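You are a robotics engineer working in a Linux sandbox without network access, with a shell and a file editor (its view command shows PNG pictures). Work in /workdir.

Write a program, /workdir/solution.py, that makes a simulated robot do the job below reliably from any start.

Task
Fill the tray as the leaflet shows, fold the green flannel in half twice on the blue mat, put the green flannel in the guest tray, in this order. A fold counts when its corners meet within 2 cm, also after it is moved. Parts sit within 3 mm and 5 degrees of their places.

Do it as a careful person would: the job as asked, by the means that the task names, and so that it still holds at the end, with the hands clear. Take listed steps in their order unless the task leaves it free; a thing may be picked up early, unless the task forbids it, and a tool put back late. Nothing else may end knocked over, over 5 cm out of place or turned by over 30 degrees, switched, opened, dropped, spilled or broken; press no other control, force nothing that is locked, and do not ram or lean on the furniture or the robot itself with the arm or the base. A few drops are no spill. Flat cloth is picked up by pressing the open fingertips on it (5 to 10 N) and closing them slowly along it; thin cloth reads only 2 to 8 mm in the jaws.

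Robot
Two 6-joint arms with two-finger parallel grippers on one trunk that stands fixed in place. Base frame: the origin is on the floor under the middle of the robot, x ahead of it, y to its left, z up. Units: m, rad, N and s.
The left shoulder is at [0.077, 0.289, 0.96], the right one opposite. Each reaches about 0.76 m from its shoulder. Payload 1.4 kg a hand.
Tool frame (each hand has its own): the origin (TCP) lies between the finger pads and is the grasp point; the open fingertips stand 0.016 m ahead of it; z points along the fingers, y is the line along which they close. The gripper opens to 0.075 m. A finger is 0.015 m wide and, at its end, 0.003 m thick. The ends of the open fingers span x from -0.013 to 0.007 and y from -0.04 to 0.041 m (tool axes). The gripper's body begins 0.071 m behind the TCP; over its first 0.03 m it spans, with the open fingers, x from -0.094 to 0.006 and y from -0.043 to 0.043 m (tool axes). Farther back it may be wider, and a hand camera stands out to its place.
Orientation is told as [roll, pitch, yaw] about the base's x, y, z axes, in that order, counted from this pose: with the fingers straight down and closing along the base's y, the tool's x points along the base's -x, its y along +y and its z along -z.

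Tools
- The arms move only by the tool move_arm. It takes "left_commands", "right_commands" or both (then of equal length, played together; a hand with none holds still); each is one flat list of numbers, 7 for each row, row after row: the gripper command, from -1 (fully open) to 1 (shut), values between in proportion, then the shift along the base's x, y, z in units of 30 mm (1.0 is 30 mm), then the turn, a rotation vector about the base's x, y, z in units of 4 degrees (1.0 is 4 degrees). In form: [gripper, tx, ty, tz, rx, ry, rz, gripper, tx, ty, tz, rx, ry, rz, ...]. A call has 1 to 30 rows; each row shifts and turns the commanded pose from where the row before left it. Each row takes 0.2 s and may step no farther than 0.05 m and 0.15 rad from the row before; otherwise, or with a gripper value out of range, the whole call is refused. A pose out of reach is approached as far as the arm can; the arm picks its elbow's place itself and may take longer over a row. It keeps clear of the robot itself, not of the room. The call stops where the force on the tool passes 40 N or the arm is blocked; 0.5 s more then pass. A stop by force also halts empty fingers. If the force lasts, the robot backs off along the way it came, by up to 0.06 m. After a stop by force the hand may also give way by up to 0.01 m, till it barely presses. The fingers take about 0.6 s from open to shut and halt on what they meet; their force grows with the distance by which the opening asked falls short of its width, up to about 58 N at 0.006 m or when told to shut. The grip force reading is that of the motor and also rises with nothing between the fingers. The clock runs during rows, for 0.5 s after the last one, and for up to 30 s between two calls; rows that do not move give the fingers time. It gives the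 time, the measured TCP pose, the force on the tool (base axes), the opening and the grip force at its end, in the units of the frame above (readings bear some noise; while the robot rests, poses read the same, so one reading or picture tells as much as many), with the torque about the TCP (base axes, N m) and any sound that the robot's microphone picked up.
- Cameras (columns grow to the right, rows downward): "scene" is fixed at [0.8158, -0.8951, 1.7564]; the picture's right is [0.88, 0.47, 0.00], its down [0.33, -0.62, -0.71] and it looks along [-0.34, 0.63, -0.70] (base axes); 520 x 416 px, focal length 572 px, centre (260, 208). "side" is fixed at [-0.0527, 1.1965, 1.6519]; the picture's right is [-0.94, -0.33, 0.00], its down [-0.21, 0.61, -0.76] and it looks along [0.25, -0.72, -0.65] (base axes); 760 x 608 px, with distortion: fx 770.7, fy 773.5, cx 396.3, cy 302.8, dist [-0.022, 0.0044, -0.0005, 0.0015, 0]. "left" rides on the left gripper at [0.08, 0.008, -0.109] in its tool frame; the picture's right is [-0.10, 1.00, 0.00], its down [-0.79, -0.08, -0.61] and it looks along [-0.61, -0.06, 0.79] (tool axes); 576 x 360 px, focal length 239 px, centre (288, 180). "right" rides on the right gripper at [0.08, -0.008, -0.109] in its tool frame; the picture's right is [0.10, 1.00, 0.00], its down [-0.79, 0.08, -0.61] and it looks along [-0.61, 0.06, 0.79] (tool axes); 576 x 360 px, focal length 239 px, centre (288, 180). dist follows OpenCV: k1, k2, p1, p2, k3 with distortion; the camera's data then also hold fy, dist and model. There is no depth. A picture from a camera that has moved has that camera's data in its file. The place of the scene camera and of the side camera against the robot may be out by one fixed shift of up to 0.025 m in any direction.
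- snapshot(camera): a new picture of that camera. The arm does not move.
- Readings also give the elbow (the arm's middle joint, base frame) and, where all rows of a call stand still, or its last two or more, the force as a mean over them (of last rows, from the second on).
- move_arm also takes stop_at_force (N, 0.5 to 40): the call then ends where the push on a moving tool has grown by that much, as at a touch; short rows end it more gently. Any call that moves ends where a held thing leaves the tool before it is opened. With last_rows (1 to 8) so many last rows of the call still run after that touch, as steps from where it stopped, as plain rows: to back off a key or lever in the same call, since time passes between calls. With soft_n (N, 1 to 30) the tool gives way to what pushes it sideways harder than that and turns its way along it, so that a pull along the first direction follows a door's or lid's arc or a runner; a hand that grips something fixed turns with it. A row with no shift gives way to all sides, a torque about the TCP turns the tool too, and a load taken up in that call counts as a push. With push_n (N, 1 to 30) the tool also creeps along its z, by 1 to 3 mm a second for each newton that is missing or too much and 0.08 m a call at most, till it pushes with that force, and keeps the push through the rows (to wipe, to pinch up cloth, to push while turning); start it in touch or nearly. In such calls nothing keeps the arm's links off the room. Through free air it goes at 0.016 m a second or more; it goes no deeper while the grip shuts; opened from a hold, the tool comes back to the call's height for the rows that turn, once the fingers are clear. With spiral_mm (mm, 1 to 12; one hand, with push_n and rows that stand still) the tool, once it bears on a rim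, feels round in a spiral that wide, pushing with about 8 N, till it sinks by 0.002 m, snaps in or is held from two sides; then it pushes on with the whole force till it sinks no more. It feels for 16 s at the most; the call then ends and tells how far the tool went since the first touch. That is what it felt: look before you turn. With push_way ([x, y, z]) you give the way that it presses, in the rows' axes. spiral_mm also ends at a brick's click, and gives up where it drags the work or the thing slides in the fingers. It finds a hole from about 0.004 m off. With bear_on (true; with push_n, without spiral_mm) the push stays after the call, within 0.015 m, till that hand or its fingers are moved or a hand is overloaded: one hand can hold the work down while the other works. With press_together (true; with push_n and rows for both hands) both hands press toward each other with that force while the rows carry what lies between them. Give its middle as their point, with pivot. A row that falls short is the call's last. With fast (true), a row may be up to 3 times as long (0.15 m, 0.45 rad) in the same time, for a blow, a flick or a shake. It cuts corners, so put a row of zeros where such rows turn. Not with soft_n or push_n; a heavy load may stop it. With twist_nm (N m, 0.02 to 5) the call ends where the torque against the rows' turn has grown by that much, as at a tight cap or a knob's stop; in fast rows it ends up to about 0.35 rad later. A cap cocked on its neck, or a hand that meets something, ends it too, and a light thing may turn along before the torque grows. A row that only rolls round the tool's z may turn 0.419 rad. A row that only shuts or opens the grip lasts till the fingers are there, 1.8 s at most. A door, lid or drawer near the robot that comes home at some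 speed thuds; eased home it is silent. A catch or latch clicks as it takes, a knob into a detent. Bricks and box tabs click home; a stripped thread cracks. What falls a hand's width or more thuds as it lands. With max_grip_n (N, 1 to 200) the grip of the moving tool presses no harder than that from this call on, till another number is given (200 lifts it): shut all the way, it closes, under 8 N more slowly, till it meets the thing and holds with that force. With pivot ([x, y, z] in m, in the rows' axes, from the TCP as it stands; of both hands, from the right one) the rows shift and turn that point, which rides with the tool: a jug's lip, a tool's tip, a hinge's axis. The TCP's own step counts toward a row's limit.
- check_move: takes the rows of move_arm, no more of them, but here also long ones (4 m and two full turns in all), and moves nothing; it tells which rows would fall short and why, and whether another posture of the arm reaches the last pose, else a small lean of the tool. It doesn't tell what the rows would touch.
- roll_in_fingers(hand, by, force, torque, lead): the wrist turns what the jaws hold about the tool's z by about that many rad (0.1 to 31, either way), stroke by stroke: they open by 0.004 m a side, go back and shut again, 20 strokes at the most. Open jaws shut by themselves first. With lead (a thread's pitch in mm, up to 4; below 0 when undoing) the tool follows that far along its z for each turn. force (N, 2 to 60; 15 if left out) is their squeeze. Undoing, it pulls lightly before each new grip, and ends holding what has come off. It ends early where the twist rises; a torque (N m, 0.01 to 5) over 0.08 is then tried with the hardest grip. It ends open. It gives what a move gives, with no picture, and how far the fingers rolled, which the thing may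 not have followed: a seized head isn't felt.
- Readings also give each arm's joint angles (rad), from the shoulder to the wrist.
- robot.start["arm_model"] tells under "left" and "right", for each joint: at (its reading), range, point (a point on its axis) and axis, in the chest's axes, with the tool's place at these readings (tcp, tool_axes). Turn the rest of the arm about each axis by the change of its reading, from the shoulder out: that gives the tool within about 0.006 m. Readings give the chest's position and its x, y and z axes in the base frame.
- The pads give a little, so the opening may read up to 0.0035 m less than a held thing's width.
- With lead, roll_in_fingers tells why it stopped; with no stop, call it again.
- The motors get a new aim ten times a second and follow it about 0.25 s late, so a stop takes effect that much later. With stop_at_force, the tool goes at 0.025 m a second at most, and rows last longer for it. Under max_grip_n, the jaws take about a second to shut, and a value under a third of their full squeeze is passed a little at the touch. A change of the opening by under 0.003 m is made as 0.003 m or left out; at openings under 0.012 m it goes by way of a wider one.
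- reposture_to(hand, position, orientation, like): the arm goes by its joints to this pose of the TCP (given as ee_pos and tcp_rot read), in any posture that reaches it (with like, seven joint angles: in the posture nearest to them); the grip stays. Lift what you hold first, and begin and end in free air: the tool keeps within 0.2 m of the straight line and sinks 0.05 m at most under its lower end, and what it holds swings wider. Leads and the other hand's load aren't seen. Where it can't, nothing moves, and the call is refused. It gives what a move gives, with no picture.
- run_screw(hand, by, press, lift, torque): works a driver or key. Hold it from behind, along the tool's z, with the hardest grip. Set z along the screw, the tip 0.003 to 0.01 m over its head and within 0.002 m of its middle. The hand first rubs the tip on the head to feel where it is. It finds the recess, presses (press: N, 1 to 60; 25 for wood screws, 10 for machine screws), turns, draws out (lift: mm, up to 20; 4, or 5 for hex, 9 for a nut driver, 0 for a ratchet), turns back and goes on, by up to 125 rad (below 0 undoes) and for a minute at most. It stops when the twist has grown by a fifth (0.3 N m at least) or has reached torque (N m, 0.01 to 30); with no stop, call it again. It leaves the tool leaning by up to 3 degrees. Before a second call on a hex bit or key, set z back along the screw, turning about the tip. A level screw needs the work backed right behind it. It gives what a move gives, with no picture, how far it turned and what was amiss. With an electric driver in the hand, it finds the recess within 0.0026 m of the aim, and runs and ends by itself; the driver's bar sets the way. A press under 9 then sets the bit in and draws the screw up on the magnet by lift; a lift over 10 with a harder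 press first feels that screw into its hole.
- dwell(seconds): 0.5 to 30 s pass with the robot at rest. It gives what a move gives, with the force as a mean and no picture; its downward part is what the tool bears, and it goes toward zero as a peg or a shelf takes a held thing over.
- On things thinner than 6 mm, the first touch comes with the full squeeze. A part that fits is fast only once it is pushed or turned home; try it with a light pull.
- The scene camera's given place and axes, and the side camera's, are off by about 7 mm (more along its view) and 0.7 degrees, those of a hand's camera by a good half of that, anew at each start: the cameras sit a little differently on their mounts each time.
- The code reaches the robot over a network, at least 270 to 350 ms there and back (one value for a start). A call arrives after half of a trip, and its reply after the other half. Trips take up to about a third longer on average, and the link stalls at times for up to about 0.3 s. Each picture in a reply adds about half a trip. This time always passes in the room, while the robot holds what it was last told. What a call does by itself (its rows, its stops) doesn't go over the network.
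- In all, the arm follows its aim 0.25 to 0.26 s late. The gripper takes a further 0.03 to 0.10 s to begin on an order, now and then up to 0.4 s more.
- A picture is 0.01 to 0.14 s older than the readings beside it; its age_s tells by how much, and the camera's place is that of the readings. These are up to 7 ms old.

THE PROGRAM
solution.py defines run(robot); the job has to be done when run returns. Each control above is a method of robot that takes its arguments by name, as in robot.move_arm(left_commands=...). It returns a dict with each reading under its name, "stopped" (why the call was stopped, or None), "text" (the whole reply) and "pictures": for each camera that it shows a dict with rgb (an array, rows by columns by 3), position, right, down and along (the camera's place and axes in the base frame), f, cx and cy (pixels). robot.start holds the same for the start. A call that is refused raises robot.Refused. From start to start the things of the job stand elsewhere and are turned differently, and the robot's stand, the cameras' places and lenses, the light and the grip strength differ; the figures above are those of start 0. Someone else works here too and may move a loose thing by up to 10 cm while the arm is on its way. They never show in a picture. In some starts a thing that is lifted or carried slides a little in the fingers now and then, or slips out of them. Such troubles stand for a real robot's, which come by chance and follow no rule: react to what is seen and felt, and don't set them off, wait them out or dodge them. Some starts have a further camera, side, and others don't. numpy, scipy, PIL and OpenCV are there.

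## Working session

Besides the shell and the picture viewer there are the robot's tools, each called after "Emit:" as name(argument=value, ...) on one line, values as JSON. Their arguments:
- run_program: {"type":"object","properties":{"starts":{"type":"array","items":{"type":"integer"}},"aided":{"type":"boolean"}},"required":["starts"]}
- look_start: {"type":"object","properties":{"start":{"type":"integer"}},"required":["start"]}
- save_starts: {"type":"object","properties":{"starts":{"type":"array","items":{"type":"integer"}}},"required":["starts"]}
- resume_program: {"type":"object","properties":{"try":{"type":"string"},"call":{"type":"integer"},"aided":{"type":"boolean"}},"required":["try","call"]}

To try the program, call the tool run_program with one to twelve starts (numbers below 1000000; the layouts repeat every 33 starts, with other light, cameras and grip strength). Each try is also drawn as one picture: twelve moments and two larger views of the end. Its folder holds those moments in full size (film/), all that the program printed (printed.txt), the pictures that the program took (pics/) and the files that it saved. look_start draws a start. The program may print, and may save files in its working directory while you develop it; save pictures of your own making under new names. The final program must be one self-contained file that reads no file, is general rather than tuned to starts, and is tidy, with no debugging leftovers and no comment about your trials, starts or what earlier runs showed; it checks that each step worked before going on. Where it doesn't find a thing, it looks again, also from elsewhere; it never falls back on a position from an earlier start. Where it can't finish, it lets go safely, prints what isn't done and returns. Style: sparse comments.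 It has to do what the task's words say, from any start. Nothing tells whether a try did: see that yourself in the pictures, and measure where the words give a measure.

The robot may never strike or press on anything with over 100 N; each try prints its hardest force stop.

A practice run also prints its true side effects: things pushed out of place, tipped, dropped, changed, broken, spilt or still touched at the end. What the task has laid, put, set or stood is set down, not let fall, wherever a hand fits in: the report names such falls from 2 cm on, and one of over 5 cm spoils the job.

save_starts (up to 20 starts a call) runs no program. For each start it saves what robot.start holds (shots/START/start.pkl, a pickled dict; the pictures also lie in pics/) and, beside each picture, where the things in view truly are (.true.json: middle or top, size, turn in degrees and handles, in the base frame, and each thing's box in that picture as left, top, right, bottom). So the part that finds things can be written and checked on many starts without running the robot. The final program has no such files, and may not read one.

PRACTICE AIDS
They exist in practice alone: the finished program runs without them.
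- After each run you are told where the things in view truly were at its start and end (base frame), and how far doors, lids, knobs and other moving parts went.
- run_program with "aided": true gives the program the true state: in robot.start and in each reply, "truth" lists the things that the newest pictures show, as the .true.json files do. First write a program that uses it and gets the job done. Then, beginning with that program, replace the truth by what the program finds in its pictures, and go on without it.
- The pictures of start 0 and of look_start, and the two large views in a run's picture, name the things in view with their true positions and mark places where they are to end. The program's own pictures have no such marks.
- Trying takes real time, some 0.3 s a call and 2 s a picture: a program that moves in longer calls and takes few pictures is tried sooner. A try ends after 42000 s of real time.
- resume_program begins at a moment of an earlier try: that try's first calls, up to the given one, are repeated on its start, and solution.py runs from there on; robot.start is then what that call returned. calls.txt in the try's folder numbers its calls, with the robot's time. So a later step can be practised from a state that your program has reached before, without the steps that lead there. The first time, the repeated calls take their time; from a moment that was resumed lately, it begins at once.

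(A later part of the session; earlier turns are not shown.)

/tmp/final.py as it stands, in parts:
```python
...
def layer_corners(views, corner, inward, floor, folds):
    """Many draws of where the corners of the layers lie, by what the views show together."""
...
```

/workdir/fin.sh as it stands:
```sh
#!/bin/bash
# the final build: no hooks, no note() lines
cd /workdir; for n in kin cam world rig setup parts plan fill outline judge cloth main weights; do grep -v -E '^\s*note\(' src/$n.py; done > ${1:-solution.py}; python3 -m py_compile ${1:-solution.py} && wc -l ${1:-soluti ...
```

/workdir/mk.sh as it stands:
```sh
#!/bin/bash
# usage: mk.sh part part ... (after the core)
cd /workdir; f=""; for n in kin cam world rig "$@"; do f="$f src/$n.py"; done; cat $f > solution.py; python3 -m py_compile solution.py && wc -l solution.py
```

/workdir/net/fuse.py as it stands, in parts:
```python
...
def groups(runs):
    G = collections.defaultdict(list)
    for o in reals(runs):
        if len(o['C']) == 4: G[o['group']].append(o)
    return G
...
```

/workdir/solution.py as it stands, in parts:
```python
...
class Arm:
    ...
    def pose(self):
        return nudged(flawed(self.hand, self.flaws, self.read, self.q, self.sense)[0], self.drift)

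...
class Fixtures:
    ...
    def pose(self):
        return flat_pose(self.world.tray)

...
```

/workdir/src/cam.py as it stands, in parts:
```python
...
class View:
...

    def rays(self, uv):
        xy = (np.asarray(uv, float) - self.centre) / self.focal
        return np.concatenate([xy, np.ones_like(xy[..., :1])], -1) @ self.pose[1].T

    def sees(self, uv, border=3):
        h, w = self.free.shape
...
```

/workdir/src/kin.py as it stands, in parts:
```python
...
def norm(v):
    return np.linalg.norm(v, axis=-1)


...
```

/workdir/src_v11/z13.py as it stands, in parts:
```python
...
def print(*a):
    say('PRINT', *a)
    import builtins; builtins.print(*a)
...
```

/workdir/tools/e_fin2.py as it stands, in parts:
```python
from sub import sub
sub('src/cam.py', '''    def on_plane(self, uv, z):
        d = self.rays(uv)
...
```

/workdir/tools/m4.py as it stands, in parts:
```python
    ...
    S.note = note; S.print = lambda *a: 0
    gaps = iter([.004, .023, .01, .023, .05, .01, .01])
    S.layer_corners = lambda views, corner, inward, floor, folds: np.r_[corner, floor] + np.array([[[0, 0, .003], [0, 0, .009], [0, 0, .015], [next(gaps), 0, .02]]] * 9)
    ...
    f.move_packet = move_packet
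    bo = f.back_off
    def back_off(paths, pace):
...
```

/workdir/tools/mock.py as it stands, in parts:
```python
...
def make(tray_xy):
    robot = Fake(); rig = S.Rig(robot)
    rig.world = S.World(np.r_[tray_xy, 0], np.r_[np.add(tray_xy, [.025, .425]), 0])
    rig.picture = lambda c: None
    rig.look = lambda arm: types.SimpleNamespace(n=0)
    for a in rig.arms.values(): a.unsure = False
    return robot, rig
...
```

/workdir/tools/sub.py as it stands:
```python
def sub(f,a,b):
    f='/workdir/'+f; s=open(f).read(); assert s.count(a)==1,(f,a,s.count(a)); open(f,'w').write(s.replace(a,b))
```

```bash
cd /workdir/net; cp ../src/weights.py weights_k.py; python pack.py p | cut -c1-250; cat j1.py; cat j2.py; cd ..; sed -i 's/types.SimpleNamespace(n=0)/types.SimpleNamespace(n=0, tray_met=.9)/' tools/mock.py; ./mk.sh setup parts plan fill outline judge cloth main weights z0 q0 z13 dev; cd tools; timeout 500 python m4.py 2>&1 | cut -c1-220 | tail -12
```

```text
[(144, 12), (108, 12), (48, 24), (216, 24), (216, 24), (96, 32), (288, 32), (288, 32), (288, 32), (288, 32), (32, 96), (216, 24), (216, 24), (24, 16)] 50795
# python j1.py NET RUN -> feat_NET_RUN.pkl
from model import *
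import re, collections
net = loadnet(sys.argv[1] + '.pkl'); run = sys.argv[2]
use('kin', 'cam', 'world', 'judge')
from fuse import groups, truemax
def corner_heat(x):
    return np.exp(logsoft(net(np.ascontiguousarray(x[None], F))))[0].transpose(1, 2, 0)
def view_of(o):
    v = object.__new__(View); v.rgb = o['rgb']; v.free = o['mask']; v.pose = o['pose']; v.focal = o['focal']; v.centre = o['centre']; return v
rng = np.random.default_rng(0); rows = []; Q = {}
for d in glob.glob(f'/workdir/runs/{run}_start*'):
    for g, l in enumerate(re.findall(r'STATE (\w+) .* true .* quad (\S+)', open(d + '/say.txt').read())): Q[f'{run}:{d.split("start")[1]}:{g}'] = l[0], np.array(eval(l[1]), float)
for key, g in groups([run]).items():
    o = g[0]; S = layer_corners(list(map(view_of, g)), np.median(o['C'], 0)[:2] + rng.standard_normal(2) * .003, o['inward'], o['floor'], 2)
    kind, q = Q[key]
    rows.append(dict(key=key, kind=kind, S=S[:500] - o['floor'] * UP, C=o['C'][[0, 1, 3, 2]] - o['floor'] * UP, sides=norm(np.roll(q, -1, 0) - q), inward=o['inward']))
pickle.dump(rows, open(f'feat_{sys.argv[1]}_{run}.pkl', 'wb')); print(len(rows))
import pickle,sys,numpy as np
n=lambda a:np.linalg.norm(a,axis=-1)
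def table(*names):
    R=[r for x in names for r in pickle.load(open(f'feat_{x}.pkl','rb'))]
    for r in R:
        X=r['S'][...,:2]; r['m']=n(X[:,:,None]-X[:,None]).max((1,2))*1e3; C=r['C']; r['true']=n(C[:,None,:2]-C[:,:2]).max()*1e3; M=r['S'].mean(0)
        r['est']=np.median(r['m']); r['P']=(r['m']<20).mean(); r['d']=n(M[1]-M[0])*1e3; r['z']=M[0,2]*1e3; r['s']=r['sides'].min(); e=(M-C)[:,:2]; r['e']=n(e-np.median(e,0))*1e3
        r['d2']=n(np.diff(M,axis=0))*1e3; r['sd']=n(X.std(0))*1e3
    return [r for r in R if r['true']<70]
if __name__=='__main__':
  for names in (('h1_051','h1_052'),('k2_051','k_052')):
    R=table(*names); print(names,len(R),'good',sum(r['true']<20 for r in R),'med e',np.median([r['e'] for r in R],0).round(1),'p90',np.percentile([r['e'] for r in R],90,axis=0).round(1))
    for lab,f in (('P.9',lambda r:r['P']>.9),('P.8',lambda r:r['P']>.8),('P.9 s',lambda r:r['P']>.9 and r['s']>149),('P.8 s',lambda r:r['P']>.8 and r['s']>149),('P.6 s',lambda r:r['P']>.6 and r['s']>149),('plain',lambda r:r['P']>.9 and r['s']>149 and r['d']>3 and r['z']<5.3)):
        A=[r for r in R if f(r)]; print('  ',lab,len(A),'FP',[(r['key'][4:],r['kind'],round(r['true'],1),round(r['est']),round(r['P'],2)) for r in A if r['true']>=20])
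3486 solution.py
 [('stow', 2873), ('neaten', 2858), ('judge', 2841), ('<lambda>', 17)]
(0.505, 0.05) False 779s room111/111 eased0.00 room1111 J4 >m J3 >b J4 >m room111/111 eased0.00 room1111 J4 room111/111 eased0.00 room1111
 [('stow', 2873), ('neaten', 2858), ('judge', 2841), ('<lambda>', 17)]
(0.355, 0.05) False 783s room111/111 eased0.24 room1111 J4 >m J3 >b J4 >m room111/111 eased0.32 room1111 J4 room111/111 eased0.24 room1111
 [('stow', 2873), ('neaten', 2858), ('judge', 2841), ('<lambda>', 17)]
(0.355, -0.1) False 771s room111/111 eased0.00 room1111 J4 >m J4 >b J4 >m room111/111 eased0.00 room1111 J4 room111/111 eased0.00 room1111
 [('stow', 2873), ('neaten', 2858), ('judge', 2841), ('<lambda>', 17)]
(0.505, -0.1) False 786s room111/111 eased0.00 room1111 J4 >m J4 >b J4 >m room111/111 eased0.00 room1111 J4 room111/111 eased0.00 room1111
 [('stow', 2873), ('neaten', 2858), ('judge', 2841), ('<lambda>', 17)]
(0.405, 0.1) False 785s room111/111 eased0.16 room1111 J4 >m J3 >b J4 >m room111/111 eased0.16 room1111 J4 room111/111 eased0.16 room1111
 [('stow', 2873), ('neaten', 2858), ('judge', 2841), ('<lambda>', 17)]
(0.355, 0.1) False 785s room111/111 eased0.40 room1011 J4 >m J3 >b J3 >m room111/111 eased0.40 room0011 J4 room111/111 eased0.40 room0011
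```

```bash
cd /workdir/tools; sed -i 's/gaps = iter(\[.004, .023, .01, .023, .05, .01, .01\])/gaps = iter([.004, .023, .01, .0205, .05, .004, .01, .01])/' m4.py; sed -i "s/^    bo = f.back_off/    ft = rig.find_tray; rig.find_tray = lambda: (ft(), ev.append('TRAY'))\n    bo = f.back_off/" m4.py; timeout 500 python m4.py 2>&1 | cut -c1-220 | tail -12; cd ../net; cat > j3.py <<'EOF'
# packed net as in the final build, on the real peeks of a run
from model import *
import re
use('kin', 'cam', 'world', 'judge', 'weights')
from fuse import groups
def view_of(o):
    v = object.__new__(View); v.rgb = o['rgb']; v.free = o['mask']; v.pose = o['pose']; v.focal = o['focal']; v.centre = o['centre']; return v
rng = np.random.default_rng(0); out = []
for key, g in list(groups(['052']).items())[::3]:
    o = g[0]; S = layer_corners(list(map(view_of, g)), np.median(o['C'], 0)[:2] + rng.standard_normal(2) * .003, o['inward'], o['floor'], 2)
    X = S[..., :2]; C = o['C']
    out.append((norm(C[:, None, :2] - C[:, :2]).max() * 1e3, np.median(norm(X[:, :, None] - X[:, None]).max((1, 2))) * 1e3))
out = np.array(sorted(out)); print(' '.join('%.0f/%.0f' % tuple(r) for r in out))
EOF
timeout 400 python j3.py | cut -c1-900
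```

```text
(0.455, 0) True 650s room111/111 eased0.00 room1111 J4 >m J4 TRAY >b J4 >b J4 >m room111/111 eased0.00 room1111 J4 TRAY >b J4
(0.455, 0.1) True 655s room111/111 eased0.08 room1111 J4 >m J3 TRAY >b J4 >b J4 >m room111/111 eased0.08 room1111 J4 TRAY >b J4
(0.505, 0.05) True 647s room111/111 eased0.00 room1111 J4 >m J3 TRAY >b J4 >b J4 >m room111/111 eased0.00 room1111 J4 TRAY >b J4
(0.355, 0.05) True 646s room111/111 eased0.24 room1111 J4 >m J3 TRAY >b J4 >b J4 >m room111/111 eased0.24 room1111 J4 TRAY >b J4
(0.355, -0.1) True 637s room111/111 eased0.00 room1111 J4 >m J4 TRAY >b J4 >b J4 >m room111/111 eased0.00 room1111 J4 TRAY >b J4
(0.505, -0.1) True 665s room111/111 eased0.00 room1111 J4 >m J4 TRAY >b J4 >b J4 >m room111/111 eased0.00 room1111 J4 TRAY >b J4
(0.405, 0.1) True 649s room111/111 eased0.16 room1111 J4 >m J3 TRAY >b J4 >b J4 >m room111/111 eased0.16 room1111 J4 TRAY >b J4
(0.355, 0.1) True 646s room111/111 eased0.40 room1011 J4 >m J3 TRAY >b J3 >b J3 >m room111/111 eased0.40 room1011 J4 TRAY >b J3
12/11 13/12 13/14 16/13 16/17 16/17 17/15 17/19 17/17 18/17 18/20 19/17 20/22 21/21 22/22 22/22 26/27 26/25 28/29 29/28 34/35 35/35 37/36 38/38 39/16 42/41 48/45 48/47 52/54 95/22
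```

```bash
cd /workdir; ./fin.sh; python tools/unused.py solution.py; grep -n "note\b\|open(\|pickle\|truth" solution.py | grep -v '^[0-9]*:[^ ]\{100,\}' | cut -c1-150 | head; grep -n "#" solution.py | awk -F: '$1<2925' | grep -v -- "# ----" | cut -c1-170; python -c "import solution; print(solution.TIME_LIMIT)"; rm -rf src_v12; cp -r src src_v12; df -h /workdir | tail -1; du -sh runs
```

```text
3292 solution.py
def run 2915
def rays 314
local best_of score 1366
default never overridden watching off_axis 1033
longest line 159
191:# An arm's errors: joint zeros, sag per N m, play, then the twists of its foot and of its tool.
239:# A finger's slices in the tool's frame: z, x of its far edge, thickness.
351:# Edges of the open fingers as their camera sees them, in mm in the tool's frame.
1072:# Two ends of a stretch of log(green/red), log(green/blue), and its width.
1172:CANDLE.pieces[0].core[::2, 2] = CANDLE.height  # in the pot only its top shows
1614:# Where to look for parts: the hand, the place relative to the tray, the hand's spin.
2087:        unseen[xs < world.mat[0] - MAT_HALF[0] - 0.012] = False  # the grey there is the floor, not the robot
2159:# How high the corners lie, bottom layer first, and how much that varies.
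2232:# What the shut jaws read at the least on a ridge of two layers, and of three.
2234:# The packet, trailed by a point off its middle, lands turned by this much.
2812:        # A wave in the bottom layer shortens a side and draws that corner out of sight, under the next one.
2815:        # The second layer's corner may be hidden too; it was in sight before the second fold.
2833:            # The less time there is to fold it anew, the less sure it has to be.
9000
/dev/vda        252G   12G   70G  15% /
8.0G	runs
```

```bash
cd /workdir/tools; python - <<'EOF'
from sub import sub
sub('src/cam.py', '''    def rays(self, uv):
        xy = (np.asarray(uv, float) - self.centre) / self.focal
        return np.concatenate([xy, np.ones_like(xy[..., :1])], -1) @ self.pose[1].T

''', '')
EOF
cd ..; ./fin.sh; rm -rf src_v12; cp -r src src_v12; python - <<'EOF'
import dis, builtins, types, ast, solution
code = compile(open('/workdir/solution.py').read(), 's', 'exec')
def walk(c):
    for i in dis.get_instructions(c):
        if i.opname in ('LOAD_GLOBAL',) and not hasattr(solution, i.argval) and not hasattr(builtins, i.argval): print('undefined', i.argval, c.co_name)
    for k in c.co_consts:
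        if isinstance(k, types.CodeType): walk(k)
walk(code)
tree = ast.parse(open('/workdir/solution.py').read())
import numpy as np, cv2, scipy.ndimage, itertools, contextlib
stored = {n.attr for n in ast.walk(tree) if isinstance(n, ast.Attribute) and isinstance(n.ctx, ast.Store)} | {n.name for n in ast.walk(tree) if isinstance(n, ast.FunctionDef)}
loaded = {n.attr for n in ast.walk(tree) if isinstance(n, ast.Attribute) and isinstance(n.ctx, ast.Load)}
print(sorted(a for a in loaded - stored if not any(hasattr(m, a) for m in (np, cv2, np.ndarray, np.linalg, list, dict, str, scipy.ndimage, itertools, contextlib))))
EOF
cat src/z0.py src/q0.py src/z13.py src/dev.py | grep -n "^[A-Za-z_.]* *=\|^def \|^class " | cut -c1-140
```

```text
3288 solution.py
['ASTRAY', 'FLAWS', 'JITTER', 'Refused', 'STEP', 'as_euler', 'as_matrix', 'as_rotvec', 'b85decode', 'choice', 'decompress', 'default_rng', 'equations', 'from_euler', 'from_matrix', 'from_rotvec', 'lru_cache', 'monotonic', 'multivariate_normal', 'snapshot', 'uniform']
2:def flannel(): return true_of('green flannel')
3:def tell(tag=''):
6:def begin(robot):
13:def corners(rig): return np.array([mine(rig, c) for c in flannel()['own_corners']])
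14:def mm(a):
18:def note(tag, f, *a):
30:def spread_of(rig):
33:def resume(robot, path):
37:TN = dict(zip(['green bottle','orange bottle','pink bottle','toothpaste','dish','soap','pot','candle','lid'],['green mini bottle','orange
38:def tenth(a): return '(' + ','.join('%.1f' % (x * 1000) for x in a[:3]) + ('|' + ','.join('%.1f' % np.degrees(x) for x in a[3:]) if len(a
39:def error_of(rig, part, pose):
48:def show(f, part, a):
54:cloth_note = note
55:def note(tag, f, *a):
62:_bearings = get_bearings
63:def get_bearings(rig):
69:def layer_ids():
73:def tray_state(rig):
76:_note = note
77:def note(tag, f, *a):
97:def print(*a):
100:_job = run
101:def run(robot):
103:TIME_LIMIT = 5000
109:LOG = []
110:def say(*a):
112:DEV = dict(n=0, t=0.0, truth=None, views=0)
114:def call_(self, control, **kw):
119:class Spy:
124:def picture_(self, camera):
128:def keep(v):
132:def place_(self, v):
135:def true_of(name):
137:_run = run
138:def run(robot):
145:def rebuild(name): return object.__new__(globals()[name])
146:class Saver(pickle.Pickler):
152:def save_rig(rig, extra=None):
154:def load_rig(robot, path):
158:def mine(rig, p):
```

Emit:
run_program(starts=[200,203,206,209,212,215,218,221,224,227,230,231], aided=false)

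```text
start 200: the program ran to its end; ended at 2132 s after 941 calls; force stops 0; side effects: none; picture: runs/053_start200/film.png
truly, at the start (base frame, m): green mini bottle middle [0.484, -0.312, 0.781], turned 25.0 degrees; orange mini bottle middle [0.557, -0.269, 0.781], turned 180.0 degrees; pink mini bottle middle [0.586, -0.36, 0.781], turned -149.0 degrees; mini toothpaste middle [0.378, -0.36, 0.782], turned -60.0 degrees; teal dish middle [0.289, -0.229, 0.749], turned -91.0 degrees; lilac soap middle [0.36, -0.208, 0.751], turned -96.0 degrees; china pot middle [0.312, -0.322, 0.762], turned 76.0 degrees; red votive candle middle [0.61, -0.131, 0.754], turned -76.0 degrees; bamboo lid middle [0.473, -0.238, 0.753], turned 68.0 degrees; green flannel middle [0.465, 0.23, 0.764], its own corners [[0.541, 0.268, 0.754], [0.481, 0.2, 0.744], [0.532, 0.205, 0.761], [0.343, 0.319, 0.743]], 23% lying open; blue mat top [0.43, 0.375, 0.74], turned 90.0 degrees; guest tray top [0.348, -0.05, 0.748], turned -90.0 degrees; guest tray middle [0.405, -0.05, 0.754], turned -90.0 degrees; leaflet middle [0.76, -0.147, 0.873], turned -93.0 degrees
truly, at the end (base frame, m): green mini bottle middle [0.544, 0.029, 0.789], turned 55.0 degrees; orange mini bottle middle [0.544, -0.023, 0.789], turned -136.0 degrees; pink mini bottle middle [0.544, -0.075, 0.789], turned -134.0 degrees; mini toothpaste middle [0.544, -0.128, 0.794], turned -91.0 degrees; teal dish middle [0.484, -0.003, 0.769], turned -90.0 degrees; lilac soap middle [0.487, -0.001, 0.776], turned -90.0 degrees; china pot middle [0.487, -0.105, 0.776], turned 70.0 degrees; red votive candle middle [0.485, -0.106, 0.773], turned -61.0 degrees; bamboo lid middle [0.487, -0.104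, 0.806], turned 82.0 degrees; green flannel middle [0.349, -0.052, 0.76], its own corners [[0.267, 0.021, 0.755], [0.269, 0.019, 0.771], [0.28, 0.016, 0.773], [0.273, 0.025, 0.751]], 26% lying open; blue mat top [0.43, 0.375, 0.74], turned 90.0 degrees; guest tray top [0.348, -0.05, 0.748], turned -90.0 degrees; folded pink t-shirt middle [0.396, 0.761, 0.79], turned -90.0 degrees; folded cream t-shirt middle [0.399, 0.754, 0.77], turned -89.0 degrees; folded blue t-shirt middle [0.403, 0.758, 0.75], turned -91.0 degrees
Done.

start 203: the program ran to its end; ended at 2108 s after 973 calls; force stops 0; side effects: none; picture: runs/053_start203/film.png
truly, at the start (base frame, m): green mini bottle middle [0.535, -0.169, 0.781], turned -31.0 degrees; orange mini bottle middle [0.682, -0.115, 0.781], turned -180.0 degrees; pink mini bottle middle [0.537, -0.244, 0.781], turned 113.0 degrees; mini toothpaste middle [0.612, -0.108, 0.782], turned 159.0 degrees; teal dish middle [0.383, -0.125, 0.749], turned 84.0 degrees; lilac soap middle [0.465, -0.142, 0.751], turned -88.0 degrees; china pot middle [0.461, -0.227, 0.762], turned -163.0 degrees; red votive candle middle [0.656, -0.214, 0.754], turned -156.0 degrees; bamboo lid middle [0.348, -0.223, 0.753], turned 81.0 degrees; green flannel middle [0.527, 0.393, 0.766], its own corners [[0.6, 0.493, 0.743], [0.539, 0.367, 0.743], [0.591, 0.388, 0.763], [0.418, 0.483, 0.743]], 26% lying open; blue mat top [0.53, 0.475, 0.74], turned 90.0 degrees; guest tray top [0.448, 0.05, 0.748], turned -90.0 degrees; guest tray middle [0.505, 0.05, 0.754], turned -90.0 degrees
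truly, at the end (base frame, m): green mini bottle middle [0.644, 0.128, 0.789], turned 0.0 degrees; orange mini bottle middle [0.643, 0.075, 0.789], turned 134.0 degrees; pink mini bottle middle [0.643, 0.023, 0.789], turned 144.0 degrees; mini toothpaste middle [0.643, -0.027, 0.794], turned 90.0 degrees; teal dish middle [0.584, 0.1, 0.769], turned 90.0 degrees; lilac soap middle [0.586, 0.099, 0.776], turned -90.0 degrees; china pot middle [0.586, -0.006, 0.776], turned -151.0 degrees; red votive candle middle [0.584, -0.006, 0.773], turned -140.0 degrees; bamboo lid middle [0.586, -0.006, 0.806], turned 111.0 degrees; green flannel middle [0.444, 0.037, 0.763], its own corners [[0.372, 0.111, 0.751], [0.388, 0.118, 0.756], [0.368, 0.115, 0.759], [0.38, 0.121, 0.768]], 26% lying open; blue mat top [0.53, 0.475, 0.74], turned 90.0 degrees; guest tray top [0.448, 0.05, 0.748], turned -90.0 degrees; folded pink t-shirt middle [0.496, 0.861, 0.79], turned -90.0 degrees
Flannel: the left hand cannot pinch the flannel where it lies; trying again.
Flannel: the left hand cannot pinch the flannel where it lies; trying again.
Done.

start 206: the program ran to its end; ended at 9124 s after 3032 calls; force stops 0; side effects: none; picture: runs/053_start206/film.png
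truly, at the start (base frame, m): green mini bottle middle [0.576, -0.099, 0.781], turned 129.0 degrees; orange mini bottle middle [0.567, -0.234, 0.781], turned 175.0 degrees; pink mini bottle middle [0.504, -0.212, 0.781], turned -125.0 degrees; mini toothpaste middle [0.449, -0.225, 0.782], turned 65.0 degrees; teal dish middle [0.34, -0.16, 0.749], turned -84.0 degrees; lilac soap middle [0.415, -0.109, 0.751], turned -78.0 degrees; china pot middle [0.495, -0.107, 0.762], turned 149.0 degrees; red votive candle middle [0.587, -0.168, 0.754], turned -28.0 degrees; bamboo lid middle [0.38, -0.256, 0.753], turned 78.0 degrees; green flannel middle [0.451, 0.326, 0.764], its own corners [[0.553, 0.374, 0.744], [0.45, 0.294, 0.743], [0.499, 0.268, 0.744], [0.374, 0.459, 0.743]], 24% lying open; blue mat top [0.48, 0.475, 0.74], turned 90.0 degrees; guest tray top [0.398, 0.05, 0.748], turned -90.0 degrees; guest tray middle [0.455, 0.05, 0.754], turned -90.0 degrees
truly, at the end (base frame, m): green mini bottle middle [0.611, 0.121, 0.789], turned 153.0 degrees; orange mini bottle middle [0.607, 0.07, 0.789], turned 143.0 degrees; pink mini bottle middle [0.604, 0.018, 0.789], turned 171.0 degrees; mini toothpaste middle [0.601, -0.034, 0.794], turned 87.0 degrees; teal dish middle [0.55, 0.096, 0.769], turned -94.0 degrees; lilac soap middle [0.55, 0.097, 0.776], turned -93.0 degrees; china pot middle [0.544, -0.009, 0.776], turned 134.0 degrees; red votive candle middle [0.543, -0.008, 0.773], turned -33.0 degrees; bamboo lid middle [0.545, -0.009, 0.806], turned 108.0 degrees; green flannel middle [0.47, 0.412, 0.75], its own corners [[0.509, 0.194, 0.743], [0.571, 0.443, 0.759], [0.436, 0.538, 0.743], [0.47, 0.443, 0.758]], 48% lying open; blue mat top [0.48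, 0.475, 0.74], turned 90.0 degrees; guest tray top [0.411, 0.055, 0.748], turned -94.0 degrees; folded pink t-shirt middle [0.446, 0.861, 0.79], turned -90.0 degrees; folded cream t-shirt middle [0.449, 0.854, 0.77], turned -89.0 degrees; folded blue t-shirt middle [0.453, 0.858, 0.75], turned -91.0 degrees
Flannel: a corner is doubled; trying again.
Flannel: a corner is doubled; trying again.
Flannel: no corner of the flannel came free; trying again.
Flannel: a corner is doubled; trying again.
Flannel: no corner of the flannel came free; trying again.
Flannel: no corner of the flannel came free; trying again.
Flannel: the lower half does not lie flat; trying again.
Flannel: no corner of the flannel came free; trying again.
Flannel: no corner of the flannel came free; trying again.
Flannel: the lower half does not lie flat; trying again.
Flannel: the lower half does not lie flat; trying again.
Flannel: no corner of the flannel came free; trying again.
Flannel: the flannel does not come to lie open; trying again.
Not done: the flannel is not folded; the flannel is not in the tray.

start 209: the program ran to its end; ended at 2335 s after 1022 calls; force stops 0; side effects: none; picture: runs/053_start209/film.png
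truly, at the start (base frame, m): green mini bottle middle [0.42, -0.285, 0.781], turned 129.0 degrees; orange mini bottle middle [0.567, -0.221, 0.781], turned -17.0 degrees; pink mini bottle middle [0.47, -0.154, 0.781], turned -4.0 degrees; mini toothpaste middle [0.381, -0.102, 0.782], turned 74.0 degrees; teal dish middle [0.308, -0.155, 0.749], turned 106.0 degrees; lilac soap middle [0.532, -0.117, 0.751], turned 91.0 degrees; china pot middle [0.35, -0.264, 0.762], turned -33.0 degrees; red votive candle middle [0.391, -0.173, 0.754], turned -133.0 degrees; bamboo lid middle [0.221, -0.177, 0.753], turned 40.0 degrees; green flannel middle [0.429, 0.385, 0.767], its own corners [[0.505, 0.471, 0.767], [0.441, 0.364, 0.743], [0.496, 0.391, 0.758], [0.327, 0.479, 0.743]], 22% lying open; blue mat top [0.38, 0.475, 0.74], turned 90.0 degrees; guest tray top [0.298, 0.05, 0.748], turned -90.0 degrees; guest tray middle [0.355, 0.05, 0.754], turned -90.0 degrees
truly, at the end (base frame, m): green mini bottle middle [0.494, 0.129, 0.789], turned -177.0 degrees; orange mini bottle middle [0.493, 0.077, 0.789], turned 13.0 degrees; pink mini bottle middle [0.494, 0.025, 0.789], turned 41.0 degrees; mini toothpaste middle [0.494, -0.027, 0.794], turned 89.0 degrees; teal dish middle [0.437, 0.099, 0.769], turned -91.0 degrees; lilac soap middle [0.436, 0.099, 0.776], turned 90.0 degrees; china pot middle [0.437, -0.005, 0.776], turned -33.0 degrees; red votive candle middle [0.436, -0.005, 0.773], turned -149.0 degrees; bamboo lid middle [0.437, -0.006, 0.806], turned 71.0 degrees; green flannel middle [0.292, 0.05, 0.762], its own corners [[0.211, 0.108, 0.752], [0.213, 0.123, 0.751], [0.215, 0.124, 0.761], [0.227, 0.125, 0.767]], 25% lying open; blue mat top [0.38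, 0.475, 0.74], turned 90.0 degrees; guest tray top [0.298, 0.05, 0.748], turned -90.0 degrees; folded pink t-shirt middle [0.345, 0.861, 0.79], turned -90.0 degrees; folded cream t-shirt middle [0.349, 0.854, 0.77], turned -89.0 degrees; folded blue t-shirt middle [0.352, 0.858, 0.75], turned -91.0 degrees
Done.

start 212: the program ran to its end; ended at 2277 s after 973 calls; force stops 0; side effects: none; picture: runs/053_start212/film.png
truly, at the start (base frame, m): green mini bottle middle [0.493, -0.27, 0.781], turned 44.0 degrees; orange mini bottle middle [0.632, -0.248, 0.781], turned -66.0 degrees; pink mini bottle middle [0.412, -0.263, 0.781], turned -133.0 degrees; mini toothpaste middle [0.359, -0.259, 0.782], turned 18.0 degrees; teal dish middle [0.255, -0.175, 0.749], turned -85.0 degrees; lilac soap middle [0.351, -0.166, 0.751], turned -73.0 degrees; china pot middle [0.438, -0.202, 0.762], turned 179.0 degrees; red votive candle middle [0.52, -0.198, 0.754], turned -72.0 degrees; bamboo lid middle [0.292, -0.282, 0.753], turned 86.0 degrees; green flannel middle [0.42, 0.279, 0.763], its own corners [[0.503, 0.301, 0.744], [0.423, 0.254, 0.743], [0.488, 0.253, 0.749], [0.329, 0.399, 0.743]], 22% lying open; blue mat top [0.43, 0.425, 0.74], turned 90.0 degrees; guest tray top [0.348, 0.0, 0.748], turned -90.0 degrees; guest tray middle [0.405, 0.0, 0.754], turned -90.0 degrees; leaflet middle [0.724, 0.009, 0.873], turned -83.0 degrees
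truly, at the end (base frame, m): green mini bottle middle [0.543, 0.079, 0.789], turned 74.0 degrees; orange mini bottle middle [0.545, 0.027, 0.789], turned -21.0 degrees; pink mini bottle middle [0.544, -0.025, 0.789], turned -149.0 degrees; mini toothpaste middle [0.545, -0.077, 0.794], turned 88.0 degrees; teal dish middle [0.486, 0.047, 0.769], turned -90.0 degrees; lilac soap middle [0.487, 0.047, 0.776], turned -91.0 degrees; china pot middle [0.487, -0.055, 0.776], turned 165.0 degrees; red votive candle middle [0.487, -0.053, 0.773], turned -84.0 degrees; bamboo lid middle [0.486, -0.055, 0.806], turned 72.0 degrees; green flannel middle [0.349, -0.009, 0.762], its own corners [[0.282, 0.069, 0.751], [0.287, 0.062, 0.756], [0.271, 0.067, 0.757], [0.279, 0.065, 0.765]], 25% lying open; blue mat top [0.43, 0.425, 0.74], turned 90.0 degrees; guest tray top [0.348, 0.0, 0.748], turned -90.0 degrees; folded pink t-shirt middle [0.396, 0.811, 0.79], turned -90.0 degrees; folded cream t-shirt middle [0.399, 0.804, 0.77], turned -89.0 degrees; folded blue t-shirt middle [0.403, 0.808, 0.75], turned -91.0 degrees
Done.

start 215: the program ran to its end; ended at 2981 s after 1217 calls; force stops 0; side effects: none; picture: runs/053_start215/film.png
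truly, at the start (base frame, m): green mini bottle middle [0.608, -0.195, 0.781], turned 86.0 degrees; orange mini bottle middle [0.545, -0.221, 0.781], turned 28.0 degrees; pink mini bottle middle [0.622, -0.257, 0.781], turned 45.0 degrees; mini toothpaste middle [0.514, -0.142, 0.782], turned -74.0 degrees; teal dish middle [0.34, -0.158, 0.749], turned -102.0 degrees; lilac soap middle [0.443, -0.136, 0.751], turned 40.0 degrees; china pot middle [0.423, -0.246, 0.762], turned -12.0 degrees; red votive candle middle [0.627, -0.104, 0.754], turned -66.0 degrees; bamboo lid middle [0.338, -0.257, 0.753], turned -134.0 degrees; green flannel middle [0.415, 0.357, 0.763], its own corners [[0.526, 0.358, 0.752], [0.407, 0.325, 0.743], [0.455, 0.3, 0.761], [0.383, 0.503, 0.743]], 23% lying open; blue mat top [0.48, 0.475, 0.74], turned 90.0 degrees; guest tray top [0.398, 0.05, 0.748], turned -90.0 degrees; guest tray middle [0.455, 0.05, 0.754], turned -90.0 degrees
truly, at the end (base frame, m): green mini bottle middle [0.594, 0.128, 0.789], turned 161.0 degrees; orange mini bottle middle [0.594, 0.077, 0.789], turned 28.0 degrees; pink mini bottle middle [0.594, 0.025, 0.789], turned 75.0 degrees; mini toothpaste middle [0.593, -0.027, 0.794], turned -90.0 degrees; teal dish middle [0.536, 0.097, 0.769], turned -90.0 degrees; lilac soap middle [0.538, 0.097, 0.776], turned 89.0 degrees; china pot middle [0.535, -0.005, 0.776], turned -12.0 degrees; red votive candle middle [0.533, -0.005, 0.773], turned -50.0 degrees; bamboo lid middle [0.536, -0.005, 0.806], turned -102.0 degrees; green flannel middle [0.397, 0.056, 0.761], its own corners [[0.313, 0.114, 0.767], [0.318, 0.125, 0.773], [0.317, 0.128, 0.751], [0.311, 0.121, 0.759]], 26% lying open; blue mat top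 [0.48, 0.475, 0.74], turned 90.0 degrees; guest tray top [0.398, 0.05, 0.748], turned -90.0 degrees; folded pink t-shirt middle [0.446, 0.861, 0.79], turned -90.0 degrees; folded cream t-shirt middle [0.449, 0.854, 0.77], turned -89.0 degrees; folded blue t-shirt middle [0.453, 0.858, 0.75], turned -91.0 degrees
Flannel: no corner of the flannel came free; trying again.
Done.

start 218: the program ran to its end; ended at 5503 s after 2066 calls; force stops 2, the hardest at 40 N; side effects: none; picture: runs/053_start218/film.png
truly, at the start (base frame, m): green mini bottle middle [0.546, -0.232, 0.781], turned -146.0 degrees; orange mini bottle middle [0.448, -0.106, 0.781], turned 1.0 degrees; pink mini bottle middle [0.56, -0.054, 0.781], turned -34.0 degrees; mini toothpaste middle [0.45, -0.179, 0.782], turned 18.0 degrees; teal dish middle [0.219, -0.168, 0.749], turned -12.0 degrees; lilac soap middle [0.314, -0.117, 0.751], turned 69.0 degrees; china pot middle [0.316, -0.225, 0.762], turned -85.0 degrees; red votive candle middle [0.419, -0.247, 0.754], turned -17.0 degrees; bamboo lid middle [0.229, -0.279, 0.753], turned 143.0 degrees; green flannel middle [0.345, 0.362, 0.763], its own corners [[0.454, 0.399, 0.745], [0.342, 0.327, 0.743], [0.39, 0.302, 0.749], [0.285, 0.502, 0.743]], 24% lying open; blue mat top [0.38, 0.475, 0.74], turned 90.0 degrees; guest tray top [0.298, 0.05, 0.748], turned -90.0 degrees; guest tray middle [0.355, 0.05, 0.754], turned -90.0 degrees; leaflet middle [0.713, -0.029, 0.873], turned -85.0 degrees
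truly, at the end (base frame, m): green mini bottle middle [0.494, 0.127, 0.789], turned -96.0 degrees; orange mini bottle middle [0.494, 0.075, 0.789], turned 31.0 degrees; pink mini bottle middle [0.496, 0.022, 0.789], turned -35.0 degrees; mini toothpaste middle [0.495, -0.028, 0.794], turned 89.0 degrees; teal dish middle [0.438, 0.099, 0.769], turned 89.0 degrees; lilac soap middle [0.441, 0.099, 0.776], turned 87.0 degrees; china pot middle [0.436, -0.006, 0.776], turned -101.0 degrees; red votive candle middle [0.436, -0.006, 0.773], turned -18.0 degrees; bamboo lid middle [0.437, -0.006, 0.806], turned -174.0 degrees; green flannel middle [0.294, 0.052, 0.76], its own corners [[0.22, 0.12, 0.772], [0.214, 0.119, 0.768], [0.209, 0.121, 0.757], [0.215, 0.126, 0.753]], 27% lying open; blue mat top [0.38, 0.475, 0.74], turned 90.0 degrees; guest tray top [0.299, 0.051, 0.748], turned -91.0 degrees; folded pink t-shirt middle [0.346, 0.861, 0.79], turned -90.0 degrees; folded cream t-shirt middle [0.349, 0.854, 0.77], turned -89.0 degrees; folded blue t-shirt middle [0.353, 0.858, 0.75], turned -91.0 degrees
Flannel: the flannel is not in the fingers; trying again.
Flannel: no corner of the flannel came free; trying again.
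Done.

start 221: the program ran to its end; ended at 3231 s after 1359 calls; force stops 0; side effects: none; picture: runs/053_start221/film.png
truly, at the start (base frame, m): green mini bottle middle [0.646, -0.334, 0.781], turned -125.0 degrees; orange mini bottle middle [0.621, -0.249, 0.781], turned 155.0 degrees; pink mini bottle middle [0.492, -0.329, 0.781], turned 74.0 degrees; mini toothpaste middle [0.549, -0.197, 0.782], turned -153.0 degrees; teal dish middle [0.417, -0.333, 0.749], turned 95.0 degrees; lilac soap middle [0.349, -0.223, 0.751], turned -169.0 degrees; china pot middle [0.572, -0.342, 0.762], turned 162.0 degrees; red votive candle middle [0.431, -0.244, 0.754], turned -138.0 degrees; bamboo lid middle [0.512, -0.269, 0.753], turned -90.0 degrees; green flannel middle [0.497, 0.212, 0.763], its own corners [[0.566, 0.304, 0.744], [0.511, 0.179, 0.744], [0.564, 0.181, 0.751], [0.383, 0.312, 0.743]], 24% lying open; blue mat top [0.48, 0.375, 0.74], turned 90.0 degrees; guest tray top [0.398, -0.05, 0.748], turned -90.0 degrees; guest tray middle [0.455, -0.05, 0.754], turned -90.0 degrees
truly, at the end (base frame, m): green mini bottle middle [0.593, 0.027, 0.789], turned -108.0 degrees; orange mini bottle middle [0.595, -0.024, 0.789], turned -161.0 degrees; pink mini bottle middle [0.593, -0.075, 0.789], turned 75.0 degrees; mini toothpaste middle [0.595, -0.127, 0.794], turned -90.0 degrees; teal dish middle [0.535, -0.002, 0.769], turned 90.0 degrees; lilac soap middle [0.537, -0.002, 0.776], turned -90.0 degrees; china pot middle [0.535, -0.105, 0.776], turned 163.0 degrees; red votive candle middle [0.535, -0.104, 0.773], turned -152.0 degrees; bamboo lid middle [0.535, -0.105, 0.806], turned -75.0 degrees; green flannel middle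 [0.406, -0.06, 0.76], its own corners [[0.341, 0.022, 0.751], [0.34, 0.024, 0.757], [0.328, 0.015, 0.762], [0.343, 0.021, 0.772]], 27% lying open; blue mat top [0.48, 0.375, 0.74], turned 90.0 degrees; guest tray top [0.398, -0.05, 0.748], turned -90.0 degrees; folded pink t-shirt middle [0.446, 0.761, 0.79], turned -90.0 degrees; folded cream t-shirt middle [0.449, 0.754, 0.77], turned -89.0 degrees; folded blue t-shirt middle [0.453, 0.758, 0.75], turned -91.0 degrees; blue bath cup middle [0.325, 0.915, 0.756], turned 90.0 degrees
Done.

start 224: the program ran to its end; ended at 1896 s after 845 calls; force stops 0; side effects: none; picture: runs/053_start224/film.png
truly, at the start (base frame, m): green mini bottle middle [0.226, -0.351, 0.781], turned -157.0 degrees; orange mini bottle middle [0.539, -0.232, 0.781], turned 10.0 degrees; pink mini bottle middle [0.618, -0.167, 0.781], turned -132.0 degrees; mini toothpaste middle [0.565, -0.349, 0.782], turned 108.0 degrees; teal dish middle [0.274, -0.259, 0.749], turned -69.0 degrees; lilac soap middle [0.379, -0.233, 0.751], turned -10.0 degrees; china pot middle [0.473, -0.316, 0.762], turned 102.0 degrees; red votive candle middle [0.476, -0.224, 0.754], turned 75.0 degrees; bamboo lid middle [0.366, -0.324, 0.753], turned 72.0 degrees; green flannel middle [0.451, 0.264, 0.763], its own corners [[0.559, 0.276, 0.744], [0.442, 0.229, 0.743], [0.493, 0.198, 0.743], [0.397, 0.414, 0.743]], 24% lying open; blue mat top [0.43, 0.375, 0.74], turned 90.0 degrees; guest tray top [0.348, -0.05, 0.748], turned -90.0 degrees; guest tray middle [0.405, -0.05, 0.754], turned -90.0 degrees; leaflet middle [0.762, -0.106, 0.873], turned -88.0 degrees
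truly, at the end (base frame, m): green mini bottle middle [0.544, 0.029, 0.789], turned -37.0 degrees; orange mini bottle middle [0.543, -0.024, 0.789], turned 54.0 degrees; pink mini bottle middle [0.544, -0.075, 0.789], turned -117.0 degrees; mini toothpaste middle [0.543, -0.127, 0.794], turned 89.0 degrees; teal dish middle [0.486, 0.0, 0.769], turned 90.0 degrees; lilac soap middle [0.487, 0.0, 0.776], turned -90.0 degrees; china pot middle [0.486, -0.105, 0.776], turned 102.0 degrees; bamboo lid middle [0.486, -0.105, 0.806], turned 102.0 degrees; green flannel middle [0.346, -0.06, 0.76], its own corners [[0.274, 0.016, 0.751], [0.263, 0.008, 0.756], [0.264, 0.008, 0.762], [0.267, 0.005, 0.77]], 26% lying open; blue mat top [0.43, 0.375, 0.74], turned 90.0 degrees; guest tray top [0.348, -0.05, 0.748], turned -90.0 degrees; folded pink t-shirt middle [0.396, 0.761, 0.79], turned -90.0 degrees; folded cream t-shirt middle [0.399, 0.754, 0.77], turned -89.0 degrees; folded blue t-shirt middle [0.403, 0.758, 0.75], turned -91.0 degrees; blue bath cup middle [0.275, 0.915, 0.756], turned 90.0 degrees
Done.

start 227: the program ran to its end; ended at 6921 s after 2571 calls; force stops 3, the hardest at 40 N; side effects: none; picture: runs/053_start227/film.png
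truly, at the start (base frame, m): green mini bottle middle [0.594, -0.286, 0.781], turned -122.0 degrees; orange mini bottle middle [0.66, -0.065, 0.781], turned 57.0 degrees; pink mini bottle middle [0.524, -0.222, 0.781], turned -79.0 degrees; mini toothpaste middle [0.648, -0.247, 0.782], turned 140.0 degrees; teal dish middle [0.342, -0.172, 0.749], turned -103.0 degrees; lilac soap middle [0.441, -0.176, 0.751], turned -99.0 degrees; china pot middle [0.415, -0.3, 0.762], turned -14.0 degrees; red votive candle middle [0.61, -0.166, 0.754], turned -51.0 degrees; bamboo lid middle [0.283, -0.293, 0.753], turned -57.0 degrees; green flannel middle [0.519, 0.288, 0.765], its own corners [[0.629, 0.286, 0.753], [0.511, 0.256, 0.743], [0.555, 0.215, 0.755], [0.477, 0.441, 0.745]], 22% lying open; blue mat top [0.48, 0.425, 0.74], turned 90.0 degrees; guest tray top [0.398, 0.0, 0.748], turned -90.0 degrees; guest tray middle [0.455, 0.0, 0.754], turned -90.0 degrees
truly, at the end (base frame, m): green mini bottle middle [0.594, 0.079, 0.789], turned -107.0 degrees; orange mini bottle middle [0.595, 0.027, 0.789], turned 71.0 degrees; pink mini bottle middle [0.595, -0.025, 0.789], turned -80.0 degrees; mini toothpaste middle [0.594, -0.077, 0.794], turned 89.0 degrees; teal dish middle [0.536, 0.049, 0.769], turned -90.0 degrees; lilac soap middle [0.537, 0.048, 0.776], turned -90.0 degrees; china pot middle [0.536, -0.055, 0.776], turned -14.0 degrees; red votive candle middle [0.535, -0.057, 0.773], turned -52.0 degrees; bamboo lid middle [0.536, -0.056, 0.806], turned -72.0 degrees; green flannel middle [0.401, -0.01, 0.761], its own corners [[0.326, 0.065, 0.764], [0.332, 0.066, 0.771], [0.337, 0.072, 0.751], [0.328, 0.07, 0.756]], 26% lying open; blue mat top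 [0.48, 0.425, 0.74], turned 90.0 degrees; guest tray top [0.398, 0.0, 0.748], turned -90.0 degrees; folded pink t-shirt middle [0.446, 0.811, 0.79], turned -90.0 degrees; folded cream t-shirt middle [0.449, 0.804, 0.77], turned -89.0 degrees
Flannel: the lower half does not lie flat; trying again.
Flannel: the flannel is not in the fingers; trying again.
Flannel: the flannel is not folded square; trying again.
Flannel: the lower half does not lie flat; trying again.
Done.

start 230: the program ran to its end; ended at 4220 s after 1640 calls; force stops 0; side effects: none; picture: runs/053_start230/film.png
truly, at the start (base frame, m): green mini bottle middle [0.607, -0.206, 0.781], turned 141.0 degrees; orange mini bottle middle [0.662, -0.159, 0.781], turned 88.0 degrees; pink mini bottle middle [0.611, -0.133, 0.781], turned 14.0 degrees; mini toothpaste middle [0.62, -0.262, 0.782], turned -124.0 degrees; teal dish middle [0.314, -0.118, 0.749], turned -24.0 degrees; lilac soap middle [0.421, -0.133, 0.751], turned -102.0 degrees; china pot middle [0.408, -0.225, 0.762], turned -53.0 degrees; red votive candle middle [0.534, -0.14, 0.754], turned 56.0 degrees; bamboo lid middle [0.32, -0.23, 0.753], turned 100.0 degrees; green flannel middle [0.436, 0.388, 0.763], its own corners [[0.546, 0.405, 0.744], [0.428, 0.353, 0.744], [0.474, 0.314, 0.743], [0.387, 0.54, 0.745]], 25% lying open; blue mat top [0.48, 0.475, 0.74], turned 90.0 degrees; guest tray top [0.398, 0.05, 0.748], turned -90.0 degrees; guest tray middle [0.455, 0.05, 0.754], turned -90.0 degrees
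truly, at the end (base frame, m): green mini bottle middle [0.593, 0.129, 0.789], turned 171.0 degrees; orange mini bottle middle [0.594, 0.076, 0.789], turned 103.0 degrees; pink mini bottle middle [0.594, 0.023, 0.789], turned 44.0 degrees; mini toothpaste middle [0.594, -0.027, 0.794], turned -91.0 degrees; teal dish middle [0.536, 0.099, 0.769], turned 90.0 degrees; lilac soap middle [0.535, 0.099, 0.776], turned -90.0 degrees; china pot middle [0.535, -0.006, 0.776], turned -54.0 degrees; red votive candle middle [0.535, -0.004, 0.773], turned 56.0 degrees; bamboo lid middle [0.534, -0.006, 0.806], turned 115.0 degrees; green flannel middle [0.391, 0.049, 0.76], its own corners [[0.327, 0.127, 0.767], [0.315, 0.12, 0.751], [0.315, 0.118, 0.757], [0.315, 0.129, 0.761]], 26% lying open; blue mat top [0.48, 0.475, 0.74], turned 90.0 degrees; guest tray top [0.398, 0.05, 0.748], turned -90.0 degrees; folded pink t-shirt middle [0.445, 0.861, 0.79], turned -90.0 degrees; folded cream t-shirt middle [0.449, 0.854, 0.77], turned -89.0 degrees; folded blue t-shirt middle [0.452, 0.858, 0.75], turned -91.0 degrees
Done.

start 231: the program ran to its end; ended at 1293 s after 654 calls; force stops 1, the hardest at 40 N; side effects: none; picture: runs/053_start231/film.png
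truly, at the start (base frame, m): green mini bottle middle [0.665, -0.061, 0.781], turned 22.0 degrees; orange mini bottle middle [0.614, -0.189, 0.781], turned -105.0 degrees; pink mini bottle middle [0.569, -0.277, 0.781], turned 121.0 degrees; mini toothpaste middle [0.668, -0.148, 0.782], turned 118.0 degrees; teal dish middle [0.326, -0.172, 0.749], turned -90.0 degrees; lilac soap middle [0.413, -0.186, 0.751], turned -32.0 degrees; china pot middle [0.439, -0.294, 0.762], turned -32.0 degrees; red votive candle middle [0.5, -0.188, 0.754], turned 49.0 degrees; bamboo lid middle [0.354, -0.287, 0.753], turned 105.0 degrees; green flannel middle [0.51, 0.286, 0.764], its own corners [[0.596, 0.283, 0.748], [0.507, 0.253, 0.743], [0.554, 0.227, 0.76], [0.446, 0.427, 0.744]], 22% lying open; blue mat top [0.48, 0.425, 0.74], turned 90.0 degrees; guest tray top [0.398, 0.0, 0.748], turned -90.0 degrees; guest tray middle [0.455, 0.0, 0.754], turned -90.0 degrees
truly, at the end (base frame, m): green mini bottle middle [0.593, 0.079, 0.789], turned 38.0 degrees; orange mini bottle middle [0.595, 0.025, 0.789], turned -90.0 degrees; pink mini bottle middle [0.593, -0.027, 0.789], turned 166.0 degrees; mini toothpaste middle [0.593, -0.077, 0.794], turned 88.0 degrees; teal dish middle [0.536, 0.049, 0.769], turned -89.0 degrees; lilac soap middle [0.538, 0.049, 0.776], turned -90.0 degrees; china pot middle [0.535, -0.055, 0.776], turned -32.0 degrees; red votive candle middle [0.536, -0.055, 0.773], turned 33.0 degrees; bamboo lid middle [0.536, -0.055, 0.806], turned 135.0 degrees; green flannel middle [0.4, -0.006, 0.76], its own corners [[0.335, 0.071, 0.768], [0.335, 0.072, 0.751], [0.323, 0.07, 0.756], [0.325, 0.073, 0.762]], 26% lying open; blue mat top [0.48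, 0.425, 0.74], turned 90.0 degrees; guest tray top [0.398, 0.0, 0.748], turned -90.0 degrees; folded pink t-shirt middle [0.446, 0.811, 0.79], turned -90.0 degrees; folded cream t-shirt middle [0.449, 0.804, 0.77], turned -89.0 degrees; folded blue t-shirt middle [0.453, 0.808, 0.75], turned -91.0 degrees
Done.
```

```bash
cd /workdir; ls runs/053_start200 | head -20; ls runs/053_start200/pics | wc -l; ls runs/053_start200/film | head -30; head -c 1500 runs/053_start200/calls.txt
```

```text
calls.txt
film
film.png
pics
printed.txt
solution.py
444
00_0s.png
01_49s.png
02_111s.png
03_205s.png
04_326s.png
05_501s.png
06_722s.png
07_892s.png
08_1098s.png
09_1438s.png
10_1779s.png
11_2132s.png
1 0.9 s reposture_to
2 5.1 s move_arm
3 6.1 s reposture_to
4 9.1 s move_arm
5 9.4 s snapshot
6 9.8 s snapshot
7 14.7 s move_arm
8 15.0 s snapshot
9 17.7 s move_arm
10 17.9 s snapshot
11 21.6 s move_arm
12 21.9 s snapshot
13 24.6 s move_arm
14 24.9 s snapshot
15 27.3 s move_arm
16 27.5 s snapshot
17 32.1 s move_arm
18 36.7 s move_arm
19 37.0 s snapshot
20 39.8 s move_arm
21 40.1 s snapshot
22 43.5 s move_arm
23 43.8 s snapshot
24 46.4 s move_arm
25 46.7 s snapshot
26 49.0 s move_arm
27 49.4 s snapshot
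28 53.7 s move_arm
29 57.0 s move_arm
30 57.3 s snapshot
31 59.7 s move_arm
32 60.0 s snapshot
33 62.3 s move_arm
34 62.6 s snapshot
35 65.7 s move_arm
36 65.9 s snapshot
37 70.7 s move_arm
38 71.0 s snapshot
39 74.2 s move_arm
40 74.5 s snapshot
41 78.4 s move_arm
42 94.2 s move_arm
43 94.5 s snapshot
44 96.0 s move_arm
45 97.8 s move_arm
46 98.1 s snapshot
47 100.2 s move_arm
48 101.9 s move_arm
49 102.2 s snapshot
50 104.3 s move_arm
51 105.7 s move_arm
52 107.0 s move_arm
53 108.4 s move_arm
54 109.9 s move_arm
55 111.3 s move_arm
56 112.7 s move_arm
57 114.7 s move_arm
58 115.9 s move_arm
59 116.2 s snapshot
60 118.0 s move_arm
61 118.3 s snapshot
62 123.9 s move_arm
63 124.2 s snapshot
64 125.6 s move_arm
65 127.2 s move_arm
66 128.6 s move_arm
67 128.9 s snapshot
68 130.8 s move_arm
69 132.2 s move_arm
70 133.6 s move_arm
71 134.9 s move_arm
72 136.3 s move_arm
73 137.7 s move_arm
74 139.1 s move_arm
75 140.5 s move_arm
76 141.9 s move_arm
77 143.3 s move_arm
78 144.7 s mo
```

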